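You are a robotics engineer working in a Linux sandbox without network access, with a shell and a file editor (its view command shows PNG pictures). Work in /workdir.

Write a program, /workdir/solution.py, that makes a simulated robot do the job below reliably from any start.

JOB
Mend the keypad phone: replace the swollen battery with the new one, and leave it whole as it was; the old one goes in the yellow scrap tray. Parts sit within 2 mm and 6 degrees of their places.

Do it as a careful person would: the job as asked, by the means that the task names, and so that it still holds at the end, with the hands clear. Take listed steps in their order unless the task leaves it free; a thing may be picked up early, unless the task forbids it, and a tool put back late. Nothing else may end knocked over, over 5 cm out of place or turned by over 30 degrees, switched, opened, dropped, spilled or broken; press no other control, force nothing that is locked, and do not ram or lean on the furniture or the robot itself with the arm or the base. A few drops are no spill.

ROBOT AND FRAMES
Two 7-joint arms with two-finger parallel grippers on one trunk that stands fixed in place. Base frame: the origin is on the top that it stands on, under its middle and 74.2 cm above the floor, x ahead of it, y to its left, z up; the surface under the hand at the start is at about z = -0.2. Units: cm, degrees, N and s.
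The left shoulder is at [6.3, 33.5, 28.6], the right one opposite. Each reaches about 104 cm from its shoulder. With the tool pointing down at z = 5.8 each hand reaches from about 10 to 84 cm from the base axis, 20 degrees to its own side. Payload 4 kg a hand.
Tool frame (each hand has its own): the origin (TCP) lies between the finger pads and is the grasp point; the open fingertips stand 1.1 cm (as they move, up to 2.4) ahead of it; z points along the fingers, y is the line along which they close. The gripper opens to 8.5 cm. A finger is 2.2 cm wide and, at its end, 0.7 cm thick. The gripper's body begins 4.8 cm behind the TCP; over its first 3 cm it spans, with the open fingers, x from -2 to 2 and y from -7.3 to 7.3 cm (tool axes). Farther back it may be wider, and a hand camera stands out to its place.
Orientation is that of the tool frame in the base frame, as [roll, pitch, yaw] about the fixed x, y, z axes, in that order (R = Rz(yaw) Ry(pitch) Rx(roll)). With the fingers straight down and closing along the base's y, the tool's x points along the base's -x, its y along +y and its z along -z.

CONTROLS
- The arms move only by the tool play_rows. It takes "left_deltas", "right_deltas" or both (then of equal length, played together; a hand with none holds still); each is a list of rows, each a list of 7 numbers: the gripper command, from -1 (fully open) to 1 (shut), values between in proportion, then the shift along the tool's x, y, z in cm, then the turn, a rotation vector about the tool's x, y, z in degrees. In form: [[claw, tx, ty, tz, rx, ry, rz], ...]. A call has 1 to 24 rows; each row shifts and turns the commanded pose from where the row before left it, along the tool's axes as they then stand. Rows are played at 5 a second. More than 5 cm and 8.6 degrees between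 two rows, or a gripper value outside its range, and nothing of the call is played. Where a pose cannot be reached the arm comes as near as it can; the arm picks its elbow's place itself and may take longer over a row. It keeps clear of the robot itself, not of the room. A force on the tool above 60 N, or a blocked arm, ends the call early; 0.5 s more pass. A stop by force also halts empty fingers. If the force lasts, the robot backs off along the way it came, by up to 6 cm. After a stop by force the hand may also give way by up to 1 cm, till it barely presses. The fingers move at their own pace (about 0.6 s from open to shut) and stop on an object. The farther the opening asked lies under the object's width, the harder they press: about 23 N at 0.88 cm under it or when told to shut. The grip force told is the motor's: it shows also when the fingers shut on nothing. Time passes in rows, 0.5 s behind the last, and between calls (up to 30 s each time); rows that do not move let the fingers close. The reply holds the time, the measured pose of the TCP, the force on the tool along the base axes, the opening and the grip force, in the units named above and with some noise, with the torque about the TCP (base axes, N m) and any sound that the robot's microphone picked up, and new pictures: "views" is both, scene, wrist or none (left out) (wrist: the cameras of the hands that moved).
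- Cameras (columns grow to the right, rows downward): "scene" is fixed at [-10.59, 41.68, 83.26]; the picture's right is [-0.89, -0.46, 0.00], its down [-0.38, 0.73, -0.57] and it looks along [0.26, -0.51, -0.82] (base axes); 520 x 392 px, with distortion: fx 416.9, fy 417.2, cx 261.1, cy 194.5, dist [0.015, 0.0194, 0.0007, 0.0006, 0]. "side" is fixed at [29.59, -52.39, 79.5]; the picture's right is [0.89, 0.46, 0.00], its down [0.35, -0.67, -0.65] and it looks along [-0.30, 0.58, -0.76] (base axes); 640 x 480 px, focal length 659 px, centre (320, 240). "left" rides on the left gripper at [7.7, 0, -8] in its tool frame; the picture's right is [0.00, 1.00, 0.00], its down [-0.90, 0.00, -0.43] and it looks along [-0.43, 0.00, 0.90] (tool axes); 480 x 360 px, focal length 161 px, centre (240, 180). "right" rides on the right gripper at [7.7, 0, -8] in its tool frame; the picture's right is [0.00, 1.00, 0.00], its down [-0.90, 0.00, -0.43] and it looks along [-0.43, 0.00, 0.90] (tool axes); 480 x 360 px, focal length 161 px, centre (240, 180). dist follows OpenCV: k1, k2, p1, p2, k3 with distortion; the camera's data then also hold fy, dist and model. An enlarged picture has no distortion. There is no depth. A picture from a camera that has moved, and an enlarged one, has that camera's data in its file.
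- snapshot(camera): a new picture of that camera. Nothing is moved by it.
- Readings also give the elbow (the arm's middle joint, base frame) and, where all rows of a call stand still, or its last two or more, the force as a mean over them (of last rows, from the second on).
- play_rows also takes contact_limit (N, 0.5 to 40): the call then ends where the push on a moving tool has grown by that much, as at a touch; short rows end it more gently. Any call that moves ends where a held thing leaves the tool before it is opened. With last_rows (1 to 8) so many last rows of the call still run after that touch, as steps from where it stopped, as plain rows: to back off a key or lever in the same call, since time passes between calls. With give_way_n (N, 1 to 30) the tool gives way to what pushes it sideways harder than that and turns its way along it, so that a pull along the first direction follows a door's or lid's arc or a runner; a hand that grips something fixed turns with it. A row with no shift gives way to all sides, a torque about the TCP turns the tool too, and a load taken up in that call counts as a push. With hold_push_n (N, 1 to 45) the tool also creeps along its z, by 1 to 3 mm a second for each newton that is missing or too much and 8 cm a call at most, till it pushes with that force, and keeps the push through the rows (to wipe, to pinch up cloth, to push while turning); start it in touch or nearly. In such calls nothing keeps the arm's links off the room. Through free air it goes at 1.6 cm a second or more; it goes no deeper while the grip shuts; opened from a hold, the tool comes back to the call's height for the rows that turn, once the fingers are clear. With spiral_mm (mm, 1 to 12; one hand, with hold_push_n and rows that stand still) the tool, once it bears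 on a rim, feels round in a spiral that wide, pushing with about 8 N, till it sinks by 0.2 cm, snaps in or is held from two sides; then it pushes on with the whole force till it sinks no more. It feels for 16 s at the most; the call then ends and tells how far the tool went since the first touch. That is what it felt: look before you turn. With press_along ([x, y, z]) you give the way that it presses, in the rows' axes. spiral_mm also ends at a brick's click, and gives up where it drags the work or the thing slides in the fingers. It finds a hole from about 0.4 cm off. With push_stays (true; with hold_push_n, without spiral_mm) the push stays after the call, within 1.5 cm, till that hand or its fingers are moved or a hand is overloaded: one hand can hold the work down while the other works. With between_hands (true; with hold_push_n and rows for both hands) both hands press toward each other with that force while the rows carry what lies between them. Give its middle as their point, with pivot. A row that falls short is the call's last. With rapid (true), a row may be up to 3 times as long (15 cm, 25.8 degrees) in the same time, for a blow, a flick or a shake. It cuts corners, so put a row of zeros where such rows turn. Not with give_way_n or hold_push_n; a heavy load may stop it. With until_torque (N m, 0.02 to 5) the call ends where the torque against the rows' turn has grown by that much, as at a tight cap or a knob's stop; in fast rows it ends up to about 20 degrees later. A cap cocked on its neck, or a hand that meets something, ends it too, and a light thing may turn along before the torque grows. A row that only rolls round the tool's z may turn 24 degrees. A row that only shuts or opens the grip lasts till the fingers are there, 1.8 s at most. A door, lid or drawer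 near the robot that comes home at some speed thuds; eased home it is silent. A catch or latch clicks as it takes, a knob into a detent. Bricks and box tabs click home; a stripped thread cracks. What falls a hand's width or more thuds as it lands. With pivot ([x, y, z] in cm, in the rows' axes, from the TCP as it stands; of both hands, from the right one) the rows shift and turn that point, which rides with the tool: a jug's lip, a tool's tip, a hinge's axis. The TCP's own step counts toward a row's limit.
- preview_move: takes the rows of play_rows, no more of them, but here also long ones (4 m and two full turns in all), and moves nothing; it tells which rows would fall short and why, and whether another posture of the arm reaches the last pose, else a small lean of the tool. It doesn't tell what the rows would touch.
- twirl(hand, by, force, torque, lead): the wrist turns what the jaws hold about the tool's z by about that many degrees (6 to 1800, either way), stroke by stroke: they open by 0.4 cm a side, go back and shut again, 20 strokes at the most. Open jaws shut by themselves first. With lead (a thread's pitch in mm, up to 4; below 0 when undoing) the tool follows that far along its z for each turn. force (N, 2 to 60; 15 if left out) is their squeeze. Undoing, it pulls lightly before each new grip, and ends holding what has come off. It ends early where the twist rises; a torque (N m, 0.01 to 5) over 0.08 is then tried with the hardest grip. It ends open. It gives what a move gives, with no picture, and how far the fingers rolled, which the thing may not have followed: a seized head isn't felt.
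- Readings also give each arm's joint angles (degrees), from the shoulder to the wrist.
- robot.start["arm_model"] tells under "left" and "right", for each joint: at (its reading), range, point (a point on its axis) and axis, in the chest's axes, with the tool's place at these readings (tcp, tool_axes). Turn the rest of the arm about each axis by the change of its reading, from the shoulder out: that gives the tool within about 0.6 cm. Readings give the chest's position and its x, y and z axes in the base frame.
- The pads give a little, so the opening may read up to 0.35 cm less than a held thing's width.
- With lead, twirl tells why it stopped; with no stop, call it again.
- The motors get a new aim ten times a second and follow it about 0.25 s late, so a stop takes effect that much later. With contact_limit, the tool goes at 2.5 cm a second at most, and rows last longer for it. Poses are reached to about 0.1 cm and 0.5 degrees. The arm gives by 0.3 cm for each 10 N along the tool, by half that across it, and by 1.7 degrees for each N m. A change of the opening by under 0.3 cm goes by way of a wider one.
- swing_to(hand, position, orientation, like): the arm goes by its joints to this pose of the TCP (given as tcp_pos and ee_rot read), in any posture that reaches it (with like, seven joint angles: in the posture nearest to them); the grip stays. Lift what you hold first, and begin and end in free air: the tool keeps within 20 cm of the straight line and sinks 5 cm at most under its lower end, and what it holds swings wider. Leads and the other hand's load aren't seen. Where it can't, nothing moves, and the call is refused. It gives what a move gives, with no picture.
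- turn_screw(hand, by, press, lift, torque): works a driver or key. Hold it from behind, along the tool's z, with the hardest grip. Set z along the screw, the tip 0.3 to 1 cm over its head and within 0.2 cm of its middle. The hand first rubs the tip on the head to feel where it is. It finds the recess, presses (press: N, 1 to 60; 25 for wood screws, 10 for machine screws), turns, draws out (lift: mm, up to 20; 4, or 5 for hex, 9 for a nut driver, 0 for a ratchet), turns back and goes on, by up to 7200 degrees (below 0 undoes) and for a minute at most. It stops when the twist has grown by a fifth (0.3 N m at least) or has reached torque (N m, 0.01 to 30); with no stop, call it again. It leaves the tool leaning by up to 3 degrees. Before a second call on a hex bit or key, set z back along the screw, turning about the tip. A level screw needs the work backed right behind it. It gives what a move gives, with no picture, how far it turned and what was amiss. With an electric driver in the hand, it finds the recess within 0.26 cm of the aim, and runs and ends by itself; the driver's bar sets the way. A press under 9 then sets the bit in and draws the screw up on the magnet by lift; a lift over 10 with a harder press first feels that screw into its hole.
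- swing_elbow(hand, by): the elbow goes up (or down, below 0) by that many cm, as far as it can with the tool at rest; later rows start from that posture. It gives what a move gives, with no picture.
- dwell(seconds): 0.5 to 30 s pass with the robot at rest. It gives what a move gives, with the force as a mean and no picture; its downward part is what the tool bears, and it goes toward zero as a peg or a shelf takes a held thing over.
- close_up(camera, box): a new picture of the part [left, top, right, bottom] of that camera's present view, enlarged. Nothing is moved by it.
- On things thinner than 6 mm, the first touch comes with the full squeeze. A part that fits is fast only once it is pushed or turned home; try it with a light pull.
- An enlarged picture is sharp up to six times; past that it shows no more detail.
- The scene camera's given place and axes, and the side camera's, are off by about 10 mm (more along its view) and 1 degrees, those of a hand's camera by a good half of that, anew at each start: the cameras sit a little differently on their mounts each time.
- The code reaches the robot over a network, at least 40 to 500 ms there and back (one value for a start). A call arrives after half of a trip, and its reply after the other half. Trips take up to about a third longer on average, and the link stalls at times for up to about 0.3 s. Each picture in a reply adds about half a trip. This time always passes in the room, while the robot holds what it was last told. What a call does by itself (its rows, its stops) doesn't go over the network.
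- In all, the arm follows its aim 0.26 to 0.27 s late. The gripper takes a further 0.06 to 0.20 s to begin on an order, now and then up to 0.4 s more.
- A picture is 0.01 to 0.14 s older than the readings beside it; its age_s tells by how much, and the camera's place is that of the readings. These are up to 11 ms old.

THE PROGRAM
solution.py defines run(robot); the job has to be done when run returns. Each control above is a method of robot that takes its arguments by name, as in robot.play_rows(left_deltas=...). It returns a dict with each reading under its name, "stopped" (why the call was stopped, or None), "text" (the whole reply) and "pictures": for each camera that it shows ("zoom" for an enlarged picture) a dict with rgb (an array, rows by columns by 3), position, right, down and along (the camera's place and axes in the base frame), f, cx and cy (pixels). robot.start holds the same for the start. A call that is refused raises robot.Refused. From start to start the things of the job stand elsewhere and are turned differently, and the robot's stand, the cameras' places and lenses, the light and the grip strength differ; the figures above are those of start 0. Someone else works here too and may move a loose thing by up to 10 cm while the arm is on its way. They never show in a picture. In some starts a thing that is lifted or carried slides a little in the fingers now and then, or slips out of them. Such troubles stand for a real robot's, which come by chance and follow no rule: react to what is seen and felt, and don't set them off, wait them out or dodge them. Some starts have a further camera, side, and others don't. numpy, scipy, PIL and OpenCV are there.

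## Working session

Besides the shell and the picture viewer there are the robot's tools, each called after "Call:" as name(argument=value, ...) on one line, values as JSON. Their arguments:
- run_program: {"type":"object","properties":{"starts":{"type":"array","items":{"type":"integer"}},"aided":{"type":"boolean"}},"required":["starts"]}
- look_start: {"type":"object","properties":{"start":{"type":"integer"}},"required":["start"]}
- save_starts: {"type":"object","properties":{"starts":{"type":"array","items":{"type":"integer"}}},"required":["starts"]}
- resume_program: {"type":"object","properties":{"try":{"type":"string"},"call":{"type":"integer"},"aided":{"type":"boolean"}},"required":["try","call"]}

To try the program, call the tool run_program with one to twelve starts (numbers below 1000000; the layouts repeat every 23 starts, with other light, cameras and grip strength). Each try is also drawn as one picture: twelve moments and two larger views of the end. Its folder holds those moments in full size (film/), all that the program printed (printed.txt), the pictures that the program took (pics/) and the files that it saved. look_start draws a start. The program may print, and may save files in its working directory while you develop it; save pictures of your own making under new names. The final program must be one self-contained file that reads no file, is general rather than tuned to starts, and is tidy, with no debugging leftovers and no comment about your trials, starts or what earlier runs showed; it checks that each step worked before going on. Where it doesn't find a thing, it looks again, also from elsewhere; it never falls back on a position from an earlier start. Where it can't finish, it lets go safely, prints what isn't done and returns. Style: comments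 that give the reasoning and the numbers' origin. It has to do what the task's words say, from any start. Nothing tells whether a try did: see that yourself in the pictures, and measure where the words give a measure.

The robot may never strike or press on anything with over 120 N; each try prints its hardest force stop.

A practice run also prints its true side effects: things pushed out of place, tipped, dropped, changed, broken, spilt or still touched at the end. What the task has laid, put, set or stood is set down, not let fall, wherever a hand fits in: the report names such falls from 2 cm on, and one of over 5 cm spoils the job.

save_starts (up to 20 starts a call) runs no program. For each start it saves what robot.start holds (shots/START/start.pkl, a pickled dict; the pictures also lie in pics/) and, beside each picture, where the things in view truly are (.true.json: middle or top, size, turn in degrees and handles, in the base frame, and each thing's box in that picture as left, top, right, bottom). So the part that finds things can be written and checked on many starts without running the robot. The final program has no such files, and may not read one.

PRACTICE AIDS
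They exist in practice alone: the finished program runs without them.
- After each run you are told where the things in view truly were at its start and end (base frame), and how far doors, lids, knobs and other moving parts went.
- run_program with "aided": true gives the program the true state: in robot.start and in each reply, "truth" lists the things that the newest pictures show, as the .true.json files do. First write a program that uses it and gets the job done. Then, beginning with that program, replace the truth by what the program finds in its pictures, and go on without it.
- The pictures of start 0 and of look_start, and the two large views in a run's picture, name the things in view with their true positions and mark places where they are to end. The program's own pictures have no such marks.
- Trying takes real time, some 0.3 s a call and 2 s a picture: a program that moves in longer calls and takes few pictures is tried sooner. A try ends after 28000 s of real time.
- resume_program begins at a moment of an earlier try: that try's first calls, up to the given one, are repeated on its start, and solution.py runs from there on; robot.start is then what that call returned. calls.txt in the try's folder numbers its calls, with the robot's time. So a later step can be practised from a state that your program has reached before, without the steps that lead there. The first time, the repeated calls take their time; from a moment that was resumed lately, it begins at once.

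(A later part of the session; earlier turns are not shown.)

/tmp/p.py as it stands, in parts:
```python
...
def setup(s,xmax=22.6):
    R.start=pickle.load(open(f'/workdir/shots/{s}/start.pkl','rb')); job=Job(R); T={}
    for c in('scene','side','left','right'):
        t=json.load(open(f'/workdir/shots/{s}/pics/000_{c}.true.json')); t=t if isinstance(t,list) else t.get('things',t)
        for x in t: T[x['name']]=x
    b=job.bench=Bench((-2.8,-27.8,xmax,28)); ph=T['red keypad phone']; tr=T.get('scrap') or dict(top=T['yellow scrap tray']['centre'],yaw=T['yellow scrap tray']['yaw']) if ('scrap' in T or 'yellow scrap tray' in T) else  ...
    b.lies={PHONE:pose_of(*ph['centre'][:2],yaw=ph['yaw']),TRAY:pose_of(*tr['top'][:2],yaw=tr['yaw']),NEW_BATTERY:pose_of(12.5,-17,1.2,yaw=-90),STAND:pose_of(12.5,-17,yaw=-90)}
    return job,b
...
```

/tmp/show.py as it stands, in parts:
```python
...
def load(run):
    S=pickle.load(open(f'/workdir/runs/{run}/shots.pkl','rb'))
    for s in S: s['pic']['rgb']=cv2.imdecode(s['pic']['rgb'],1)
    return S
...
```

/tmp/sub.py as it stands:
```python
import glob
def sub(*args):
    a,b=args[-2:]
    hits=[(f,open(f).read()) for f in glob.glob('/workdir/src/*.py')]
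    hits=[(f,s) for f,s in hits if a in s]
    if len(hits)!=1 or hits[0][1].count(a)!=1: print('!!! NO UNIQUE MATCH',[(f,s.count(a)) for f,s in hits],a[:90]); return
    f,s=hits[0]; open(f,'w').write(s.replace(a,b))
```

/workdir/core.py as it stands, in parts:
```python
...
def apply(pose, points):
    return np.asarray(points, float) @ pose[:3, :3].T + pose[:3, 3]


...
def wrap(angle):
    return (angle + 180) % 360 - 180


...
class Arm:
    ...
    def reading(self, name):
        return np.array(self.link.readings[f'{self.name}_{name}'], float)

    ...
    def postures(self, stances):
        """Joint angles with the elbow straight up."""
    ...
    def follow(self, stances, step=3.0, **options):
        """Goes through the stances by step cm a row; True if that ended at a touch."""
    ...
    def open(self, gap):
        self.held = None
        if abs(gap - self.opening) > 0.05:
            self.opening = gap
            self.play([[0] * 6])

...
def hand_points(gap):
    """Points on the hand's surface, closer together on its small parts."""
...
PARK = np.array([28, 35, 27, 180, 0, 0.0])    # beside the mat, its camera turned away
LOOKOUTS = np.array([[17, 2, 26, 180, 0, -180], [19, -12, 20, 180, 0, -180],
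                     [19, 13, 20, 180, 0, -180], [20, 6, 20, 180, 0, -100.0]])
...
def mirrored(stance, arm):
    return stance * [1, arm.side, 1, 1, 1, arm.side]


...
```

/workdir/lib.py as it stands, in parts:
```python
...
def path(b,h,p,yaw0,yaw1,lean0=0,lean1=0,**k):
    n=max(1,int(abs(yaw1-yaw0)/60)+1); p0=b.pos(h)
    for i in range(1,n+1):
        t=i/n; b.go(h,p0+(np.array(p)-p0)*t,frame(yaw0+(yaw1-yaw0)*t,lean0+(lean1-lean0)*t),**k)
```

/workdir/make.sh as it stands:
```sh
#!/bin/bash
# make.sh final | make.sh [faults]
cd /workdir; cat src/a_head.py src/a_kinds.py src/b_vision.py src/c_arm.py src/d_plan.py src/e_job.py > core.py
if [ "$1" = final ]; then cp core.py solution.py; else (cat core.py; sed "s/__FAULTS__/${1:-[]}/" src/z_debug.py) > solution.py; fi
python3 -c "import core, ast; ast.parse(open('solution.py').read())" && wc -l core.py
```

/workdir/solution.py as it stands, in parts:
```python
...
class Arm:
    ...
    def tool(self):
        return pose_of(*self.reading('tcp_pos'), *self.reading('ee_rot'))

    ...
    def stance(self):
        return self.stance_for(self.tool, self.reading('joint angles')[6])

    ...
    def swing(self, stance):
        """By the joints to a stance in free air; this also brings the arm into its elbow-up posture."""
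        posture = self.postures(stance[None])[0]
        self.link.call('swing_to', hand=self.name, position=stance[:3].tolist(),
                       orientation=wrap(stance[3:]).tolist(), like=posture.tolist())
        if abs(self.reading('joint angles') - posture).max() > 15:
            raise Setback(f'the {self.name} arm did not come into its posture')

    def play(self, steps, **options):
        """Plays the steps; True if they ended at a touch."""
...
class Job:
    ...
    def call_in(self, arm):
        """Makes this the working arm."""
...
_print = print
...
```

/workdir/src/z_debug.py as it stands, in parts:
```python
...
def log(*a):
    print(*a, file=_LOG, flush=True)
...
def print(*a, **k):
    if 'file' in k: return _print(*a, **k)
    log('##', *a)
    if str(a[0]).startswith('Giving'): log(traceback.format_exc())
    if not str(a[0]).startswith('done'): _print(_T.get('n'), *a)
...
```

```bash
cd /workdir; cat > /tmp/sw.py <<'EOF'
import sys; sys.path.insert(0,'/tmp'); sys.path.insert(0,'/workdir')
from p import *
import glob
from scipy.spatial.transform import Rotation as Rot
def fk(m,q,chest=np.array([0,0,28.58])):
    R=np.eye(3); t=np.zeros(3); pts=[]
    for i in range(7):
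        p=R@np.array(m['point'][i])+t; a=R@np.array(m['axis'][i]); a/=np.linalg.norm(a); pts.append(p+chest)
        Q=Rot.from_rotvec(a*np.radians(q[i]-m['at'][i])).as_matrix(); R=Q@R; t=Q@(t-p)+p
    T=np.eye(4); T[:3,:3]=R@np.array(m['tool_axes']).T; T[:3,3]=R@np.array(m['tcp'])+t+chest
    return T,np.array(pts)
def wedge(p,c):
    x0=c[0]-9.65; a=np.stack([0.82*(x0-p[:,0])+.57*p[:,2],p[:,2]-26.3,abs(p[:,1]-c[1])-21,p[:,0]-c[0]-9.65],1)
    return (np.linalg.norm(np.maximum(a,0),axis=1)+np.minimum(a.max(1),0)).min()
for s in range(23):
    job,b=setup(s); st=R.start
    c=[x for f in glob.glob(f'/workdir/shots/{s}/**/*.true.json',recursive=True) for x in (lambda j: j if isinstance(j,list) else j.get('things',[]))(json.load(open(f))) if x['name']=='leaflet'][0]['centre']
    out=[]
    for arm in (job.right,job.left):
        q0=arm.reading('joint angles'); q1=arm.postures(mirrored(PARK,arm)[None])[0]; q2=arm.postures(mirrored(LOOKOUTS[0],arm)[None])[0]
        for a,z in ((q0,q1),(q1,q2)):
            P=[apply(fk(st['arm_model'][arm.name],q)[0],hand_points(8.5)) for q in np.linspace(a,z,30)]
            out.append('%s leaf %.1f..%.1f maxx %.1f..%.1f minz %.0f'%(arm.name[0],wedge(P[0],c),min(wedge(p,c) for p in P),P[0][:,0].max(),max(p[:,0].max() for p in P),min(p[:,2].min() for p in P)))
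    print(s,out[0],'|',out[2],'|',out[3])
EOF
python3 /tmp/sw.py
```

```text
0 r leaf 4.5..4.5 maxx 41.6..41.6 minz 23 | l leaf 11.1..5.8 maxx 42.9..45.2 minz 26 | l leaf 14.1..6.5 maxx 38.1..39.2 minz 25
1 r leaf 6.0..3.7 maxx 39.5..40.9 minz 26 | l leaf 11.7..6.0 maxx 41.0..42.5 minz 26 | l leaf 11.8..5.7 maxx 38.0..39.2 minz 25
2 r leaf 9.9..9.9 maxx 44.3..44.3 minz 26 | l leaf 3.4..0.7 maxx 42.8..44.9 minz 26 | l leaf 14.0..6.1 maxx 38.0..39.2 minz 25
3 r leaf 9.2..4.9 maxx 42.1..43.8 minz 26 | l leaf 8.8..5.8 maxx 38.4..39.9 minz 26 | l leaf 14.0..6.1 maxx 38.0..39.1 minz 25
4 r leaf 10.4..7.9 maxx 40.0..41.5 minz 26 | l leaf 12.1..6.3 maxx 41.2..42.8 minz 26 | l leaf 11.4..6.4 maxx 38.1..39.2 minz 25
5 r leaf 9.1..5.2 maxx 44.6..44.6 minz 24 | l leaf 11.8..6.3 maxx 41.8..43.5 minz 26 | l leaf 13.1..6.6 maxx 38.1..39.2 minz 25
6 r leaf 10.0..5.1 maxx 42.7..44.9 minz 26 | l leaf 11.7..9.1 maxx 32.3..38.1 minz 26 | l leaf 12.2..4.8 maxx 38.1..39.2 minz 25
7 r leaf 11.5..8.1 maxx 38.7..40.3 minz 26 | l leaf 11.5..5.9 maxx 41.4..43.0 minz 26 | l leaf 12.3..5.7 maxx 38.0..39.2 minz 25
8 r leaf 12.5..12.5 maxx 41.8..41.8 minz 26 | l leaf 4.1..2.0 maxx 43.2..45.9 minz 26 | l leaf 11.5..5.3 maxx 38.1..39.2 minz 25
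9 r leaf 6.7..6.7 maxx 43.1..43.1 minz 26 | l leaf 4.9..2.3 maxx 42.7..44.8 minz 26 | l leaf 13.2..5.0 maxx 38.0..39.2 minz 25
10 r leaf 5.8..3.3 maxx 39.0..40.5 minz 26 | l leaf 10.7..5.3 maxx 42.1..43.8 minz 26 | l leaf 12.8..5.3 maxx 38.0..39.2 minz 25
11 r leaf 10.1..6.7 maxx 39.0..40.5 minz 26 | l leaf 11.6..6.2 maxx 41.7..43.4 minz 26 | l leaf 13.7..6.3 maxx 38.1..39.2 minz 25
12 r leaf 9.4..9.4 maxx 40.3..40.3 minz 26 | l leaf 4.6..1.8 maxx 43.3..46.5 minz 26 | l leaf 14.3..6.6 maxx 38.0..39.2 minz 25
13 r leaf 10.0..10.0 maxx 43.7..43.7 minz 26 | l leaf 10.8..5.7 maxx 42.2..44.1 minz 26 | l leaf 14.0..5.8 maxx 38.0..39.2 minz 25
14 r leaf 9.1..7.1 maxx 45.1..45.1 minz 26 | l leaf 10.6..5.0 maxx 42.1..44.0 minz 26 | l leaf 11.4..5.2 maxx 38.0..39.2 minz 25
15 r leaf 9.5..5.7 maxx 40.0..41.4 minz 26 | l leaf 12.3..6.9 maxx 40.7..42.3 minz 26 | l leaf 13.6..6.3 maxx 38.0..39.2 minz 25
16 r leaf 12.1..12.1 maxx 42.8..42.8 minz 26 | l leaf 7.9..3.9 maxx 43.0..45.4 minz 26 | l leaf 11.2..5.6 maxx 38.0..39.2 minz 25
17 r leaf 5.0..2.8 maxx 39.9..41.3 minz 23 | l leaf 7.3..4.8 maxx 44.9..44.9 minz 26 | l leaf 13.2..6.6 maxx 38.0..39.2 minz 25
18 r leaf 11.3..6.0 maxx 42.3..44.2 minz 26 | l leaf 6.2..5.2 maxx 45.1..45.1 minz 26 | l leaf 14.5..6.4 maxx 38.1..39.2 minz 25
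19 r leaf 5.9..4.7 maxx 38.1..39.7 minz 23 | l leaf 9.9..5.1 maxx 41.9..43.7 minz 26 | l leaf 11.6..6.0 maxx 38.0..39.2 minz 25
20 r leaf 11.1..7.3 maxx 42.4..44.3 minz 26 | l leaf 12.1..11.0 maxx 40.8..40.8 minz 26 | l leaf 11.0..6.1 maxx 38.1..39.2 minz 25
21 r leaf 12.4..7.3 maxx 40.8..42.4 minz 26 | l leaf 10.5..6.7 maxx 39.3..40.8 minz 26 | l leaf 14.0..6.5 maxx 38.0..39.2 minz 25
22 r leaf 7.7..5.2 maxx 44.4..44.4 minz 23 | l leaf 11.5..5.8 maxx 41.8..43.6 minz 26 | l leaf 12.1..6.2 maxx 38.1..39.2 minz 25
```

```bash
cd /workdir; cat > /tmp/e13.py <<'EOF'
import sys; sys.path.insert(0,'/tmp')
from sub import sub
sub('''            if arm is not self.arm:
                arm.swing(mirrored(PARK, arm))
        self.call_in(self.left)
''','''            if arm is not self.arm:
                # A hand starts close over the leaflet, and its camera swings out 4 cm farther as it turns.
                if arm.stance[0] > PARK[0] + 4:
                    arm.play([[*[-2.5, 0, 0] @ arm.tool[:3, :3], 0, 0, 0]] * 2)
                arm.swing(mirrored(PARK, arm))
        self.call_in(self.left)
''')
EOF
python3 /tmp/e13.py; ./make.sh; cat >> solution.py <<'EOF'
def run(robot):
    job = Job(robot)
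    for arm in (job.right, job.left):
        a = arm.stance[:3]
        if arm.stance[0] > PARK[0] + 4:
            arm.play([[*[-2.5, 0, 0] @ arm.tool[:3, :3], 0, 0, 0]] * 2)
        b = arm.stance[:3] - a; e = arm.reading('elbow')
        arm.swing(mirrored(PARK, arm))
        _print(arm.name, b, e, end='; ')
EOF
```

```text
1553 core.py
```

Call:
run_program(starts=[104,105,100,101,94,92], aided=true)

```text
start 104: the program ran to its end; ended at 15 s after 4 calls; force stops 0; side effects: none; picture: runs/043_start104/film.png
truly, at the start (base frame, cm): red keypad phone middle [11.1, -4.3, 0.9], turned -106.0 degrees; new battery middle [12.5, -17.0, 1.5], turned -90.0 degrees; battery cover middle [10.7, -5.8, 1.3], turned -106.0 degrees; scrap top [8.7, 14.6, 0.4], turned -91.0 degrees; leaflet middle [34.8, 0.2, 13.1], turned -90.0 degrees; enamel mug middle [37.0, -31.0, 3.8], turned -125.0 degrees; yellow scrap tray middle [8.7, 14.6, 1.5], turned -91.0 degrees; bench supply middle [12.9, -51.5, 6.6], turned -90.0 degrees
truly, at the end (base frame, cm): red keypad phone middle [11.1, -4.3, 0.9], turned -106.0 degrees; new battery middle [12.5, -17.0, 1.5], turned -90.0 degrees; battery cover middle [10.7, -5.8, 1.3], turned -106.0 degrees; scrap top [8.7, 14.6, 0.4], turned -91.0 degrees; enamel mug middle [37.0, -31.0, 3.8], turned -125.0 degrees; bench supply middle [12.9, -51.5, 6.6], turned -90.0 degrees; sticky notes middle [35.0, 48.0, 0.3], turned -73.0 degrees; yellow scrap tray middle [8.7, 14.6, 1.5], turned -91.0 degrees; leaflet middle [34.8, 0.2, 13.1], turned -90.0 degrees; back shell middle [4.2, 57.5, 1.4], turned -90.0 degrees; red plug middle [-5.5, -47.0, 0.3], turned 0.0 degrees
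right [-4.95 -0.01 -0.01] [ 16.87 -56.61  61.85]; left [-5.01  0.06  0.03] [16.04 26.56 69.08];

start 105: the program ran to its end; ended at 17 s after 4 calls; force stops 0; side effects: none; picture: runs/043_start105/film.png
truly, at the start (base frame, cm): red keypad phone middle [13.5, -1.7, 0.9], turned -113.0 degrees; new battery middle [12.5, -17.0, 1.5], turned -90.0 degrees; battery cover middle [12.9, -3.2, 1.3], turned -113.0 degrees; scrap top [9.2, 14.7, 0.4], turned -67.0 degrees; leaflet middle [33.7, -0.5, 13.1], turned -92.0 degrees; enamel mug middle [37.0, -31.0, 3.8], turned -125.0 degrees; yellow scrap tray middle [9.2, 14.7, 1.5], turned -67.0 degrees
truly, at the end (base frame, cm): red keypad phone middle [13.5, -1.7, 0.9], turned -113.0 degrees; new battery middle [12.5, -17.0, 1.5], turned -90.0 degrees; battery cover middle [12.9, -3.2, 1.3], turned -113.0 degrees; scrap top [9.2, 14.7, 0.4], turned -67.0 degrees; enamel mug middle [37.0, -31.0, 3.8], turned -125.0 degrees; bench supply middle [12.9, -51.5, 6.6], turned -90.0 degrees; sticky notes middle [35.0, 48.0, 0.3], turned -73.0 degrees; yellow scrap tray middle [9.2, 14.7, 1.5], turned -67.0 degrees; leaflet middle [33.7, -0.5, 13.1], turned -92.0 degrees; back shell middle [4.2, 57.5, 1.4], turned -90.0 degrees; red plug middle [-5.5, -47.0, 0.3], turned 0.0 degrees
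right [-5.01 -0.07 -0.1 ] [ 19.17 -52.35  63.56]; left [-5.04 -0.09 -0.09] [ 7.92 33.15 70.57];

start 100: the program ran to its end; ended at 16 s after 4 calls; force stops 0; side effects: none; picture: runs/043_start100/film.png
truly, at the start (base frame, cm): red keypad phone middle [11.8, -4.9, 0.9], turned -97.0 degrees; new battery middle [12.5, -17.0, 1.5], turned -90.0 degrees; battery cover middle [11.6, -6.5, 1.3], turned -97.0 degrees; scrap top [9.2, 18.5, 0.4], turned -116.0 degrees; leaflet middle [33.2, 3.6, 13.1], turned -89.0 degrees; enamel mug middle [37.0, -31.0, 3.8], turned -125.0 degrees; bench supply middle [12.9, -51.5, 6.6], turned -90.0 degrees; yellow scrap tray middle [9.2, 18.5, 1.5], turned -116.0 degrees
truly, at the end (base frame, cm): red keypad phone middle [11.8, -4.9, 0.9], turned -97.0 degrees; new battery middle [12.5, -17.0, 1.5], turned -90.0 degrees; battery cover middle [11.6, -6.5, 1.3], turned -97.0 degrees; scrap top [9.2, 18.5, 0.4], turned -116.0 degrees; enamel mug middle [37.0, -31.0, 3.8], turned -125.0 degrees; bench supply middle [12.9, -51.5, 6.6], turned -90.0 degrees; sticky notes middle [35.0, 48.0, 0.3], turned -73.0 degrees; yellow scrap tray middle [9.2, 18.5, 1.5], turned -116.0 degrees; leaflet middle [33.2, 3.6, 13.1], turned -89.0 degrees; back shell middle [4.2, 57.5, 1.4], turned -90.0 degrees; red plug middle [-5.5, -47.0, 0.3], turned 0.0 degrees
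right [-4.95 -0.23 -0.01] [ 16.1  -56.73  61.46]; left [-5.01 -0.04  0.23] [12.37 29.35 70.11];

start 101: the program ran to its end; ended at 18 s after 4 calls; force stops 0; side effects: none; picture: runs/043_start101/film.png
truly, at the start (base frame, cm): red keypad phone middle [13.0, -3.4, 0.9], turned -127.0 degrees; new battery middle [12.5, -17.0, 1.5], turned -90.0 degrees; battery cover middle [12.0, -4.7, 1.3], turned -127.0 degrees; scrap top [8.6, 13.8, 0.4], turned -86.0 degrees; enamel mug middle [37.0, -31.0, 3.8], turned -125.0 degrees; leaflet middle [32.8, -0.7, 13.1], turned -91.0 degrees; bench supply middle [12.9, -51.5, 6.6], turned -90.0 degrees; yellow scrap tray middle [8.6, 13.8, 1.5], turned -86.0 degrees
truly, at the end (base frame, cm): red keypad phone middle [13.0, -3.4, 0.9], turned -127.0 degrees; new battery middle [12.5, -17.0, 1.5], turned -90.0 degrees; battery cover middle [12.0, -4.7, 1.3], turned -127.0 degrees; scrap top [8.6, 13.8, 0.4], turned -86.0 degrees; enamel mug middle [37.0, -31.0, 3.8], turned -125.0 degrees; bench supply middle [12.9, -51.5, 6.6], turned -90.0 degrees; sticky notes middle [35.0, 48.0, 0.3], turned -73.0 degrees; yellow scrap tray middle [8.6, 13.8, 1.5], turned -86.0 degrees; leaflet middle [32.8, -0.7, 13.1], turned -91.0 degrees; back shell middle [4.2, 57.5, 1.4], turned -90.0 degrees; red plug middle [-5.5, -47.0, 0.3], turned 0.0 degrees
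right [-4.93 -0.07 -0.01] [10.21 -3.94 59.06]; left [-5.09  0.02  0.08] [10.23 31.15 70.27];

start 94: the program ran to its end; ended at 18 s after 4 calls; force stops 0; side effects: none; picture: runs/043_start94/film.png
truly, at the start (base frame, cm): red keypad phone middle [17.2, -2.8, 0.9], turned -110.0 degrees; new battery middle [12.5, -17.0, 1.5], turned -90.0 degrees; battery cover middle [16.7, -4.3, 1.3], turned -110.0 degrees; scrap top [13.3, 14.0, 0.4], turned -120.0 degrees; leaflet middle [34.1, 0.0, 13.1], turned -90.0 degrees; enamel mug middle [37.0, -31.0, 3.8], turned -125.0 degrees; yellow scrap tray middle [13.3, 14.0, 1.5], turned -120.0 degrees; bench supply middle [12.9, -51.5, 6.6], turned -90.0 degrees
truly, at the end (base frame, cm): red keypad phone middle [17.2, -2.8, 0.9], turned -110.0 degrees; new battery middle [12.5, -17.0, 1.5], turned -90.0 degrees; battery cover middle [16.7, -4.3, 1.3], turned -110.0 degrees; scrap top [13.3, 14.0, 0.4], turned -120.0 degrees; enamel mug middle [37.0, -31.0, 3.8], turned -125.0 degrees; bench supply middle [12.9, -51.5, 6.6], turned -90.0 degrees; sticky notes middle [35.0, 48.0, 0.3], turned -73.0 degrees; yellow scrap tray middle [13.3, 14.0, 1.5], turned -120.0 degrees; leaflet middle [34.1, 0.0, 13.1], turned -90.0 degrees; back shell middle [4.2, 57.5, 1.4], turned -90.0 degrees; red plug middle [-5.5, -47.0, 0.3], turned 0.0 degrees
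right [-5.02  0.03 -0.02] [  6.52 -33.46  70.58]; left [-5.07 -0.1   0.03] [10.61 30.82 70.57];

start 92: the program ran to its end; ended at 16 s after 4 calls; force stops 0; side effects: none; picture: runs/043_start92/film.png
truly, at the start (base frame, cm): red keypad phone middle [12.1, -2.3, 0.9], turned -110.0 degrees; new battery middle [12.5, -17.0, 1.5], turned -90.0 degrees; battery cover middle [11.6, -3.8, 1.3], turned -110.0 degrees; scrap top [5.0, 14.7, 0.4], turned -126.0 degrees; leaflet middle [34.6, 0.4, 13.1], turned -92.0 degrees; enamel mug middle [37.0, -31.0, 3.8], turned -125.0 degrees; bench supply middle [12.9, -51.5, 6.6], turned -90.0 degrees
truly, at the end (base frame, cm): red keypad phone middle [12.1, -2.3, 0.9], turned -110.0 degrees; new battery middle [12.5, -17.0, 1.5], turned -90.0 degrees; battery cover middle [11.6, -3.8, 1.3], turned -110.0 degrees; scrap top [5.0, 14.7, 0.4], turned -126.0 degrees; enamel mug middle [37.0, -31.0, 3.8], turned -125.0 degrees; bench supply middle [12.9, -51.5, 6.6], turned -90.0 degrees; sticky notes middle [35.0, 48.0, 0.3], turned -73.0 degrees; leaflet middle [34.6, 0.4, 13.1], turned -92.0 degrees; yellow scrap tray middle [5.0, 14.7, 1.5], turned -126.0 degrees; back shell middle [4.2, 57.5, 1.4], turned -90.0 degrees; red plug middle [-5.5, -47.0, 0.3], turned 0.0 degrees
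right [-4.97  0.08  0.08] [ 17.45 -56.02  61.99]; left [-4.98  0.04  0.06] [10.68 31.   70.43];
```

```bash
cd /workdir; ./make.sh; cat /tmp/ev2.py | head -30; python3 /tmp/ev2.py 04 2>&1 | tail -30
```

```text
1553 core.py
import sys,re,time; sys.path.insert(0,'/tmp')
from show import *
NAMES={'cover':'battery cover','new battery':'new battery','swollen battery':'swollen battery'}
seen=set()
for run in sys.argv[1:]:
    S=load(run)
    for n,s in enumerate(S):
        if s['kind'] in NAMES and s['held'] is None and s['truth'] and NAMES[s['kind']] in s['truth']:
            t=s['truth'][NAMES[s['kind']]]; v=view(s); key=(run,s['kind'],tuple(t['centre']),round(v.camera[2,3]/8),s['arm'])
            if t['tilt']<3 or key in seen: continue
            seen.add(key); k=KINDS[s['kind']]; t0=time.time(); p=recognise(k,s['pose'],v)
            if p is None: print(run[-2:],n,k.name[:7],'camz %.0f'%v.camera[2,3],'None',t['centre'],t['tilt']); continue
            c=apply(p,k.size[2]/2*UP)
            print(run[-2:],n,k.name[:7],'camz %.0f'%v.camera[2,3],'err %.2f %.2f %.2f'%tuple(c-t['centre']),'tilt %.0f/%d'%(tilt(p),t['tilt']),'yaw %.0f'%wrap(heading(p)-t['yaw']),'match %.2f'%fit(k,p,[v],(1e-3,)*6,.2)[1],'%.1fs'%(time.time()-t0))
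Traceback (most recent call last):
  File "/tmp/ev2.py", line 6, in <module>
    S=load(run)
  File "/tmp/show.py", line 6, in load
    S=pickle.load(open(f'/workdir/runs/{run}/shots.pkl','rb'))
                  ~~~~^^^^^^^^^^^^^^^^^^^^^^^^^^^^^^^^^^^^^^^
FileNotFoundError: [Errno 2] No such file or directory: '/workdir/runs/04/shots.pkl'
```

```bash
cd /workdir; cat > /tmp/jumps.py <<'EOF'
import sys,pickle,glob,re,json
import numpy as np
L={}
for s in range(23):
    L[s]={x['name']:x for f in glob.glob(f'/workdir/shots/{s}/**/*.true.json',recursive=True) for x in (lambda j: j if isinstance(j,list) else j.get('things',[]))(json.load(open(f)))}
seen=set(); N=set()
for d in sorted(glob.glob('/workdir/runs/0[2-9]*')):
    try: S=pickle.load(open(d+'/shots.pkl','rb'))
    except Exception: continue
    n=int(d.split('start')[1]); N.add(n)
    grips=[int(m.group(1)) for m in re.finditer(r'\n  (\d+) \d+s .*\|g \S+ (\d\d)\.',open(d+'/log.txt').read())]
    last={k:(v['centre'],v['yaw'],0) for k,v in L[n%23].items() if 'centre' in v}
    for s in S:
        for k,t in (s.get('truth') or {}).items():
            if 'centre' not in t or k in ('battery cover',): continue
            c=t['centre']
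            if k in last:
                dist=np.hypot(c[0]-last[k][0][0],c[1]-last[k][0][1])
                touched=any(last[k][2]<=g<=s['call'] for g in grips) and k in('red keypad phone','new battery','swollen battery')
                if dist>0.35 and not touched and (n,k) not in seen: seen.add((n,k)); print(d[-12:],k,last[k],'->',c,t['yaw'],'call',s['call'],'%.1f'%dist)
            last[k]=(c,t['yaw'],s['call'])
print(len(N))
EOF
python3 /tmp/jumps.py
```

```text
Traceback (most recent call last):
  File "/tmp/jumps.py", line 11, in <module>
    grips=[int(m.group(1)) for m in re.finditer(r'\n  (\d+) \d+s .*\|g \S+ (\d\d)\.',open(d+'/log.txt').read())]
                                                                                     ~~~~^^^^^^^^^^^^^^
FileNotFoundError: [Errno 2] No such file or directory: '/workdir/runs/020_start2/log.txt'
```

```bash
cd /workdir; sed -i "s/try: S=pickle.load(open(d+'\/shots.pkl','rb'))/try: open(d+'\/log.txt'); S=pickle.load(open(d+'\/shots.pkl','rb'))/" /tmp/jumps.py; python3 /tmp/jumps.py
```

```text
/023_start48 yellow scrap tray ([13.3, 14.0, 1.5], -120.0, 90) -> [-1.7, 23.5, 1.5] -115.0 call 99 17.8
/026_start49 new battery ([12.5, -17.0, 1.5], -90.0, 127) -> [13.1, -17.0, 1.5] -91.0 call 135 0.6
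/030_start53 leaflet ([33.8, 2.7, 13.1], -93.0, 0) -> [34.8, 1.9, 13.1] -90.0 call 4 1.3
/030_start74 swollen battery ([12.8, 8.5, 0.7], -142.0, 120) -> [15.3, 15.0, 0.3] -139.0 call 127 7.0
/031_start64 red keypad phone ([17.2, 4.2, 0.9], -95.0, 107) -> [17.6, -4.4, 0.9] -95.0 call 123 8.6
/031_start64 swollen battery ([17.0, 2.7, 1.2], -95.0, 107) -> [17.4, -5.9, 1.2] -95.0 call 123 8.6
/031_start74 red keypad phone ([11.8, -0.8, 0.9], -104.0, 274) -> [14.6, -1.1, 0.9] -103.0 call 284 2.8
/031_start74 new battery ([11.5, -2.3, 1.2], -104.0, 274) -> [14.3, -2.5, 1.2] -103.0 call 284 2.8
/036_start69 new battery ([5.0, -9.5, 0.3], -103.0, 224) -> [4.3, 0.1, 0.3] -104.0 call 232 9.6
/039_start78 new battery ([14.7, -9.6, 1.6], -111.0, 203) -> [15.2, -9.8, 1.6] -110.0 call 213 0.5
/040_start85 red keypad phone ([15.9, -4.2, 0.9], -120.0, 152) -> [16.1, -3.9, 0.9] -120.0 call 161 0.4
/040_start85 swollen battery ([15.1, -5.6, 1.2], -120.0, 152) -> [15.4, -5.2, 1.2] -120.0 call 163 0.5
/040_start89 leaflet ([34.2, 8.2, 13.1], -89.0, 0) -> [34.9, 8.0, 13.1] -89.0 call 4 0.7
041_start102 new battery ([4.8, -16.8, 0.3], -90.0, 169) -> [3.3, -18.7, 0.3] -90.0 call 181 2.4
041_start103 new battery ([4.7, -16.8, 0.3], -90.0, 159) -> [2.5, -17.8, 0.3] -90.0 call 171 2.4
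041_start104 leaflet ([34.8, 0.2, 13.1], -90.0, 0) -> [35.4, 0.6, 13.1] -90.0 call 4 0.7
041_start105 leaflet ([33.7, -0.5, 13.1], -92.0, 0) -> [33.6, -0.9, 13.1] -92.0 call 4 0.4
041_start105 new battery ([4.7, -16.6, 0.3], -90.0, 165) -> [2.3, -16.6, 0.3] -90.0 call 177 2.4
041_start106 new battery ([4.8, -16.9, 0.3], -90.0, 159) -> [3.3, -18.9, 0.3] -90.0 call 171 2.5
63
```

```bash
cd /workdir; cp core.py solution.py; cat >> solution.py <<'EOF'
def run(robot):
    job = Job(robot)
    def leaf(tag):
        r = robot.snapshot(camera='scene')
        print(tag, [(t['centre'][:2], t['yaw']) for t in r['truth'] if t['name'] == 'leaflet'], r['time'])
    def sw(arm, st):
        r = robot.swing_to(hand=arm.name, position=st[:3].tolist(), orientation=wrap(st[3:]).tolist(), like=arm.postures(st[None])[0].tolist())
        print([l for l in r['text'].split('\n') if not l.startswith(('time', 'left_', 'right_', 'chest'))])
    for arm in (job.right, job.left):
        sw(arm, mirrored(PARK, arm)); leaf(arm.name)
    sw(job.left, LOOKOUTS[0]); leaf('lookout')
EOF
```

```text
(no output)
```

Call:
run_program(starts=[104,105], aided=true)

```text
start 104: the program crashed; ended at 7 s after 2 calls; force stops 0; side effects: none; picture: runs/044_start104/film.png
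truly, at the start (base frame, cm): red keypad phone middle [11.1, -4.3, 0.9], turned -106.0 degrees; new battery middle [12.5, -17.0, 1.5], turned -90.0 degrees; battery cover middle [10.7, -5.8, 1.3], turned -106.0 degrees; scrap top [8.7, 14.6, 0.4], turned -91.0 degrees; leaflet middle [34.8, 0.2, 13.1], turned -90.0 degrees; enamel mug middle [37.0, -31.0, 3.8], turned -125.0 degrees; yellow scrap tray middle [8.7, 14.6, 1.5], turned -91.0 degrees; bench supply middle [12.9, -51.5, 6.6], turned -90.0 degrees
truly, at the end (base frame, cm): red keypad phone middle [11.1, -4.3, 0.9], turned -106.0 degrees; new battery middle [12.5, -17.0, 1.5], turned -90.0 degrees; battery cover middle [10.7, -5.8, 1.3], turned -106.0 degrees; scrap top [8.7, 14.6, 0.4], turned -91.0 degrees; leaflet middle [34.8, 0.2, 13.1], turned -90.0 degrees; enamel mug middle [37.0, -31.0, 3.8], turned -125.0 degrees; bench supply middle [12.9, -51.5, 6.6], turned -90.0 degrees; yellow scrap tray middle [8.7, 14.6, 1.5], turned -91.0 degrees; red plug middle [-5.5, -47.0, 0.3], turned 0.0 degrees
[]
Traceback (most recent call last):
  File "solution.py", line 1563, in run
    sw(arm, mirrored(PARK, arm)); leaf(arm.name)
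                                  ~~~~^^^^^^^^^^
  File "solution.py", line 1558, in leaf
    print(tag, [(t['centre'][:2], t['yaw']) for t in r['truth'] if t['name'] == 'leaflet'], r['time'])
                                                                                            ~^^^^^^^^
KeyError: 'time'

start 105: the program crashed; ended at 7 s after 2 calls; force stops 0; side effects: none; picture: runs/044_start105/film.png
truly, at the start (base frame, cm): red keypad phone middle [13.5, -1.7, 0.9], turned -113.0 degrees; new battery middle [12.5, -17.0, 1.5], turned -90.0 degrees; battery cover middle [12.9, -3.2, 1.3], turned -113.0 degrees; scrap top [9.2, 14.7, 0.4], turned -67.0 degrees; leaflet middle [33.7, -0.5, 13.1], turned -92.0 degrees; enamel mug middle [37.0, -31.0, 3.8], turned -125.0 degrees; yellow scrap tray middle [9.2, 14.7, 1.5], turned -67.0 degrees
truly, at the end (base frame, cm): red keypad phone middle [13.5, -1.7, 0.9], turned -113.0 degrees; new battery middle [12.5, -17.0, 1.5], turned -90.0 degrees; battery cover middle [12.9, -3.2, 1.3], turned -113.0 degrees; scrap top [9.2, 14.7, 0.4], turned -67.0 degrees; enamel mug middle [37.0, -31.0, 3.8], turned -125.0 degrees; leaflet middle [33.6, -0.9, 13.1], turned -92.0 degrees; bench supply middle [12.9, -51.5, 6.6], turned -90.0 degrees; yellow scrap tray middle [9.2, 14.7, 1.5], turned -67.0 degrees; red plug middle [-5.5, -47.0, 0.3], turned 0.0 degrees
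[]
Traceback (most recent call last):
  File "solution.py", line 1563, in run
    sw(arm, mirrored(PARK, arm)); leaf(arm.name)
                                  ~~~~^^^^^^^^^^
  File "solution.py", line 1558, in leaf
    print(tag, [(t['centre'][:2], t['yaw']) for t in r['truth'] if t['name'] == 'leaflet'], r['time'])
                                                                                            ~^^^^^^^^
KeyError: 'time'
```

View /workdir/runs/044_start105/film.png

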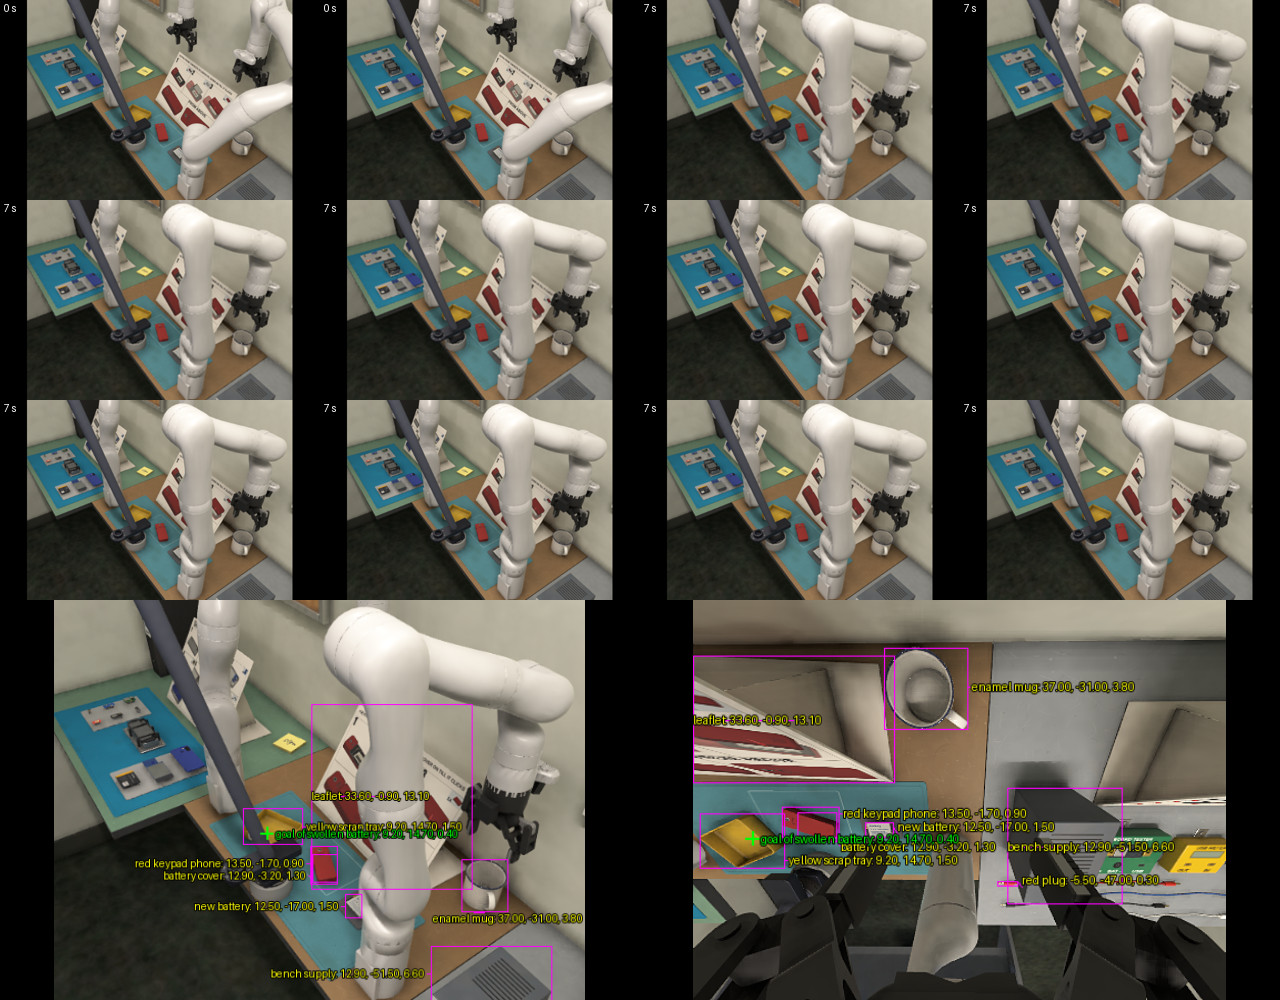

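Call:
save_starts(starts=[53,89,101,104,105,102,103,106,107,108,109,110,111,112,113,114,115,116,117,118])

```text
shots/53: start.pkl, pics/000_scene.true.json, pics/000_right.true.json, pics/000_left.true.json, pics/000_side.true.json
shots/89: start.pkl, pics/000_scene.true.json, pics/000_right.true.json, pics/000_left.true.json, pics/000_side.true.json
shots/101: start.pkl, pics/000_scene.true.json, pics/000_right.true.json, pics/000_left.true.json, pics/000_side.true.json
shots/104: start.pkl, pics/000_scene.true.json, pics/000_right.true.json, pics/000_left.true.json, pics/000_side.true.json
shots/105: start.pkl, pics/000_scene.true.json, pics/000_right.true.json, pics/000_left.true.json, pics/000_side.true.json
shots/102: start.pkl, pics/000_scene.true.json, pics/000_right.true.json, pics/000_left.true.json, pics/000_side.true.json
shots/103: start.pkl, pics/000_scene.true.json, pics/000_right.true.json, pics/000_left.true.json, pics/000_side.true.json
shots/106: start.pkl, pics/000_scene.true.json, pics/000_right.true.json, pics/000_left.true.json, pics/000_side.true.json
shots/107: start.pkl, pics/000_scene.true.json, pics/000_right.true.json, pics/000_left.true.json, pics/000_side.true.json
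shots/108: start.pkl, pics/000_scene.true.json, pics/000_right.true.json, pics/000_left.true.json, pics/000_side.true.json
shots/109: start.pkl, pics/000_scene.true.json, pics/000_right.true.json, pics/000_left.true.json, pics/000_side.true.json
shots/110: start.pkl, pics/000_scene.true.json, pics/000_right.true.json, pics/000_left.true.json, pics/000_side.true.json
shots/111: start.pkl, pics/000_scene.true.json, pics/000_right.true.json, pics/000_left.true.json, pics/000_side.true.json
shots/112: start.pkl, pics/000_scene.true.json, pics/000_right.true.json, pics/000_left.true.json, pics/000_side.true.json
shots/113: start.pkl, pics/000_scene.true.json, pics/000_right.true.json, pics/000_left.true.json, pics/000_side.true.json
shots/114: start.pkl, pics/000_scene.true.json, pics/000_right.true.json, pics/000_left.true.json, pics/000_side.true.json
shots/115: start.pkl, pics/000_scene.true.json, pics/000_right.true.json, pics/000_left.true.json, pics/000_side.true.json
shots/116: start.pkl, pics/000_scene.true.json, pics/000_right.true.json, pics/000_left.true.json, pics/000_side.true.json
shots/117: start.pkl, pics/000_scene.true.json, pics/000_right.true.json, pics/000_left.true.json, pics/000_side.true.json
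shots/118: start.pkl, pics/000_scene.true.json, pics/000_right.true.json, pics/000_left.true.json, pics/000_side.true.json
```

```bash
cd /workdir; sed -i 's/^for s in range(23):/for s in [53,89,101,104,105,102,103,*range(106,119)]:/; s/print(s,out\[0\],.*/print(s,np.array(st["right_tcp_pos"]),np.array(st["right_joint angles"]).astype(int),out[0],"|",np.array(st["left_tcp_pos"]),out[2],c[:2])/' /tmp/sw.py; python3 /tmp/sw.py
```

```text
53 [ 34.4 -15.3  24. ] [  2  10 -34 110   6  61 140] r leaf 3.9..1.7 maxx 40.0..41.5 minz 23 | [35.6 12.3 34.8] l leaf 11.6..6.0 maxx 41.3..42.9 minz 26 [33.8, 2.7]
89 [37.2 -5.5 26.4] [ 31  17 -13  94   4  68 134] r leaf 3.1..0.4 maxx 42.9..45.1 minz 25 | [37.  27.3 34.4] l leaf 10.5..4.2 maxx 42.7..42.8 minz 26 [34.2, 8.2]
101 [ 38.5 -25.1  27.7] [-108  -44  -72  104  -41   91 -138] r leaf 1.7..1.7 maxx 44.2..44.2 minz 26 | [36.7  8.4 34.8] l leaf 10.3..5.4 maxx 42.4..44.3 minz 26 [32.8, -0.7]
104 [ 36.  -28.6  34.7] [119 -39  63 101  35  97 122] r leaf 12.2..12.2 maxx 41.7..41.7 minz 26 | [37.6  2.3 27. ] l leaf 3.7..0.7 maxx 43.2..46.1 minz 26 [34.8, 0.2]
105 [ 38.9 -24.6  32.6] [ -45   37 -101   96   36   91  122] r leaf 7.2..2.5 maxx 44.5..44.5 minz 23 | [35.7 11.8 34.8] l leaf 11.4..6.3 maxx 41.4..43.0 minz 26 [33.7, -0.5]
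102 [ 31.9 -19.9  23.9] [  1   3 -25 116   1  60 151] r leaf 5.2..3.2 maxx 37.7..39.4 minz 23 | [36.5  9.2 34.7] l leaf 10.7..5.3 maxx 42.2..44.0 minz 26 [33.2, 1.0]
103 [ 39.  -24.4  34.8] [-45  15 -75  93  15  83 148] r leaf 9.9..6.4 maxx 44.7..44.7 minz 26 | [35.2 13.4 34.8] l leaf 12.2..6.9 maxx 40.9..42.5 minz 26 [34.4, 0.8]
106 [ 39.2 -24.   33.8] [-17   7 -36  94   4  79 160] r leaf 8.2..7.7 maxx 44.9..44.9 minz 26 | [36.8  7.5 34.8] l leaf 10.4..4.7 maxx 42.5..44.6 minz 26 [33.1, 3.6]
107 [ 36.1 -10.4  34.8] [ 20  10 -20  88   3  82 139] r leaf 11.6..6.6 maxx 41.9..43.6 minz 26 | [33.9 16.3 25.8] l leaf 5.7..3.1 maxx 39.6..41.0 minz 25 [34.4, 1.1]
108 [ 32.6 -32.5  27.9] [-110  -40  -62  114  -35   88 -123] r leaf 13.3..13.3 maxx 38.3..38.3 minz 26 | [37.5  3.7 34.7] l leaf 10.2..4.8 maxx 43.2..45.9 minz 26 [33.6, 4.9]
109 [ 34.6 -14.8  24.2] [  3  11 -34 109   7  61 139] r leaf 4.5..2.2 maxx 40.3..41.8 minz 23 | [38.9 24.5 34.8] l leaf 10.2..10.2 maxx 44.6..44.6 minz 26 [34.8, 2.4]
110 [ 34.8 -14.3  34.7] [  8   5 -26  93   2  81 144] r leaf 12.4..7.2 maxx 40.5..42.1 minz 26 | [32.7 18.7 26.1] l leaf 6.8..4.4 maxx 38.4..39.9 minz 25 [34.4, -0.5]
111 [ 32.1 -19.6  27.2] [ 19   0  -7 112   0  66 153] r leaf 7.7..6.4 maxx 37.8..39.4 minz 26 | [36.9  7.2 34.4] l leaf 10.5..5.2 maxx 42.6..44.7 minz 26 [34.1, 5.1]
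112 [36.9 -7.1 34.7] [ 29  13 -14  84   3  82 136] r leaf 11.0..7.1 maxx 42.6..44.8 minz 26 | [39.5 23.6 31.1] l leaf 5.4..2.3 maxx 45.1..45.1 minz 26 [34.2, 8.2]
113 [ 35.8 -11.6  34.7] [ 15   9 -24  90   3  81 140] r leaf 12.0..6.9 maxx 41.5..43.2 minz 26 | [33.  18.  29.7] l leaf 9.1..5.9 maxx 38.7..40.3 minz 26 [34.7, 0.7]
114 [ 34.1 -15.8  25.6] [  0   8 -36 108   5  64 142] r leaf 5.3..3.2 maxx 39.8..41.3 minz 25 | [36.3  9.9 34.8] l leaf 11.3..5.7 maxx 42.0..43.8 minz 26 [34.3, 4.0]
115 [ 36.  -28.7  34.8] [119 -39  63 101  35  97 122] r leaf 12.2..12.2 maxx 41.7..41.7 minz 26 | [36.7  8.2 34.7] l leaf 11.4..6.1 maxx 42.4..44.4 minz 26 [34.6, 0.4]
116 [ 34.1 -15.9  27.3] [  0   7 -34 106   4  67 143] r leaf 5.9..3.5 maxx 39.8..41.2 minz 26 | [34.5 15.1 28. ] l leaf 6.0..3.1 maxx 40.2..41.6 minz 26 [33.8, 3.9]
117 [ 32.6 -18.8  28.1] [  7   2 -21 109   0  68 151] r leaf 7.8..5.1 maxx 38.3..39.8 minz 26 | [37.1  6.1 32.7] l leaf 8.6..4.5 maxx 42.8..45.0 minz 26 [34.1, 0.0]
118 [36.3 -9.9 34.8] [ 20  10 -20  87   3  82 138] r leaf 11.3..6.1 maxx 42.0..43.8 minz 26 | [34.5 14.9 29.9] l leaf 7.7..4.4 maxx 40.2..41.6 minz 26 [34.1, 0.0]
```

```bash
cd /workdir; cat > /tmp/sw2.py <<'EOF'
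src=open('/tmp/sw.py').read().split('\nfor s in')[0]; exec(src)
def ik(m,q,goal):
    for _ in range(30):
        T=fk(m,q)[0]; e=np.r_[goal[:3,3]-T[:3,3],30*Rot.from_matrix(goal[:3,:3]@T[:3,:3].T).as_rotvec()]
        J=[]
        for i in range(7):
            U=fk(m,q+np.eye(7)[i]*.1)[0]; J.append(np.r_[U[:3,3]-T[:3,3],30*Rot.from_matrix(U[:3,:3]@T[:3,:3].T).as_rotvec()]/.1)
        q=q+np.linalg.pinv(np.array(J).T)@e*.5
        if abs(e).max()<.05: break
    return q
S=[*range(23),53,89,101,104,105,102,103,*range(106,119)]
for name,f in (('back5',lambda p:p-[5,0,0]),('x30 z33',lambda p:np.r_[min(p[0],30),p[1],max(p[2],33)]),('x28 z35',lambda p:np.r_[28,p[1],35]),('x28',lambda p:np.r_[28,p[1],p[2]])):
  res=[]
  for s in S:
    job,b=setup(s); st=R.start
    c=[x for f_ in glob.glob(f'/workdir/shots/{s}/**/*.true.json',recursive=True) for x in (lambda j: j if isinstance(j,list) else j.get('things',[]))(json.load(open(f_))) if x['name']=='leaflet'][0]['centre']
    for arm in (job.right,job.left):
        m=st['arm_model'][arm.name]; q0=arm.reading('joint angles'); T=fk(m,q0)[0]; T[:3,3]=f(T[:3,3]); q0=ik(m,q0,T)
        q1=arm.postures(mirrored(PARK,arm)[None])[0]
        P=[apply(fk(m,q)[0],hand_points(8.5)) for q in np.linspace(q0,q1,20)]
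        res.append((round(min(wedge(p,c) for p in P),1),s,arm.name[0],round(max(p[:,0].max() for p in P))))
  print(name,[tuple(map(str,r)) for r in sorted(res)[:5]],max(r[3] for r in res))
EOF
python3 /tmp/sw2.py
```

```text
back5 [('2.6', '104', 'l', '43'), ('2.8', '8', 'l', '43'), ('2.9', '2', 'l', '42'), ('3.0', '89', 'r', '42'), ('3.1', '12', 'l', '44')] 44
x30 z33 [('4.9', '8', 'l', '42'), ('5.4', '9', 'l', '41'), ('5.4', '16', 'l', '41'), ('5.8', '12', 'l', '43'), ('5.8', '108', 'l', '42')] 43
x28 z35 [('6.0', '8', 'l', '41'), ('6.2', '108', 'l', '41'), ('6.4', '16', 'l', '41'), ('6.4', '89', 'l', '39'), ('6.4', '106', 'l', '40')] 42
x28 [('4.0', '8', 'l', '41'), ('4.2', '104', 'l', '41'), ('4.4', '2', 'l', '40'), ('4.6', '9', 'l', '40'), ('4.6', '12', 'l', '42')] 42
```

```bash
cd /workdir; cat > /tmp/e14.py <<'EOF'
import sys; sys.path.insert(0,'/tmp')
from sub import sub
sub('''                # A hand starts close over the leaflet, and its camera swings out 4 cm farther as it turns.
                if arm.stance[0] > PARK[0] + 4:
                    arm.play([[*[-2.5, 0, 0] @ arm.tool[:3, :3], 0, 0, 0]] * 2)
''','''                # A hand may start close over the leaflet, and a swing can dip by 5 cm or more.
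                if arm.stance[0] > PARK[0] + 3:
                    arm.follow([np.r_[PARK[0], arm.stance[1], PARK[2] + 7, arm.stance[3:]]])
''')
EOF
python3 /tmp/e14.py; ./make.sh; grep -n -A12 'def look_round' src/e_job.py
```

```text
1553 core.py
353:    def look_round(self):
354-        for arm in (self.right, self.left):
355-            if arm is not self.arm:
356-                # A hand may start close over the leaflet, and a swing can dip by 5 cm or more.
357-                if arm.stance[0] > PARK[0] + 3:
358-                    arm.follow([np.r_[PARK[0], arm.stance[1], PARK[2] + 7, arm.stance[3:]]])
359-                arm.swing(mirrored(PARK, arm))
360-        self.call_in(self.left)
361-        self.survey(PHONE, TRAY, NEW_BATTERY)
362-        self.bench.mat = find_mat(self.arm.look())
363-        battery = self.bench.lies[NEW_BATTERY]
364-        if battery[2, 3] > STAND.floor / 2:
365-            self.bench.lies[STAND] = pose_of(*battery[:2, 3], yaw=heading(battery))
```

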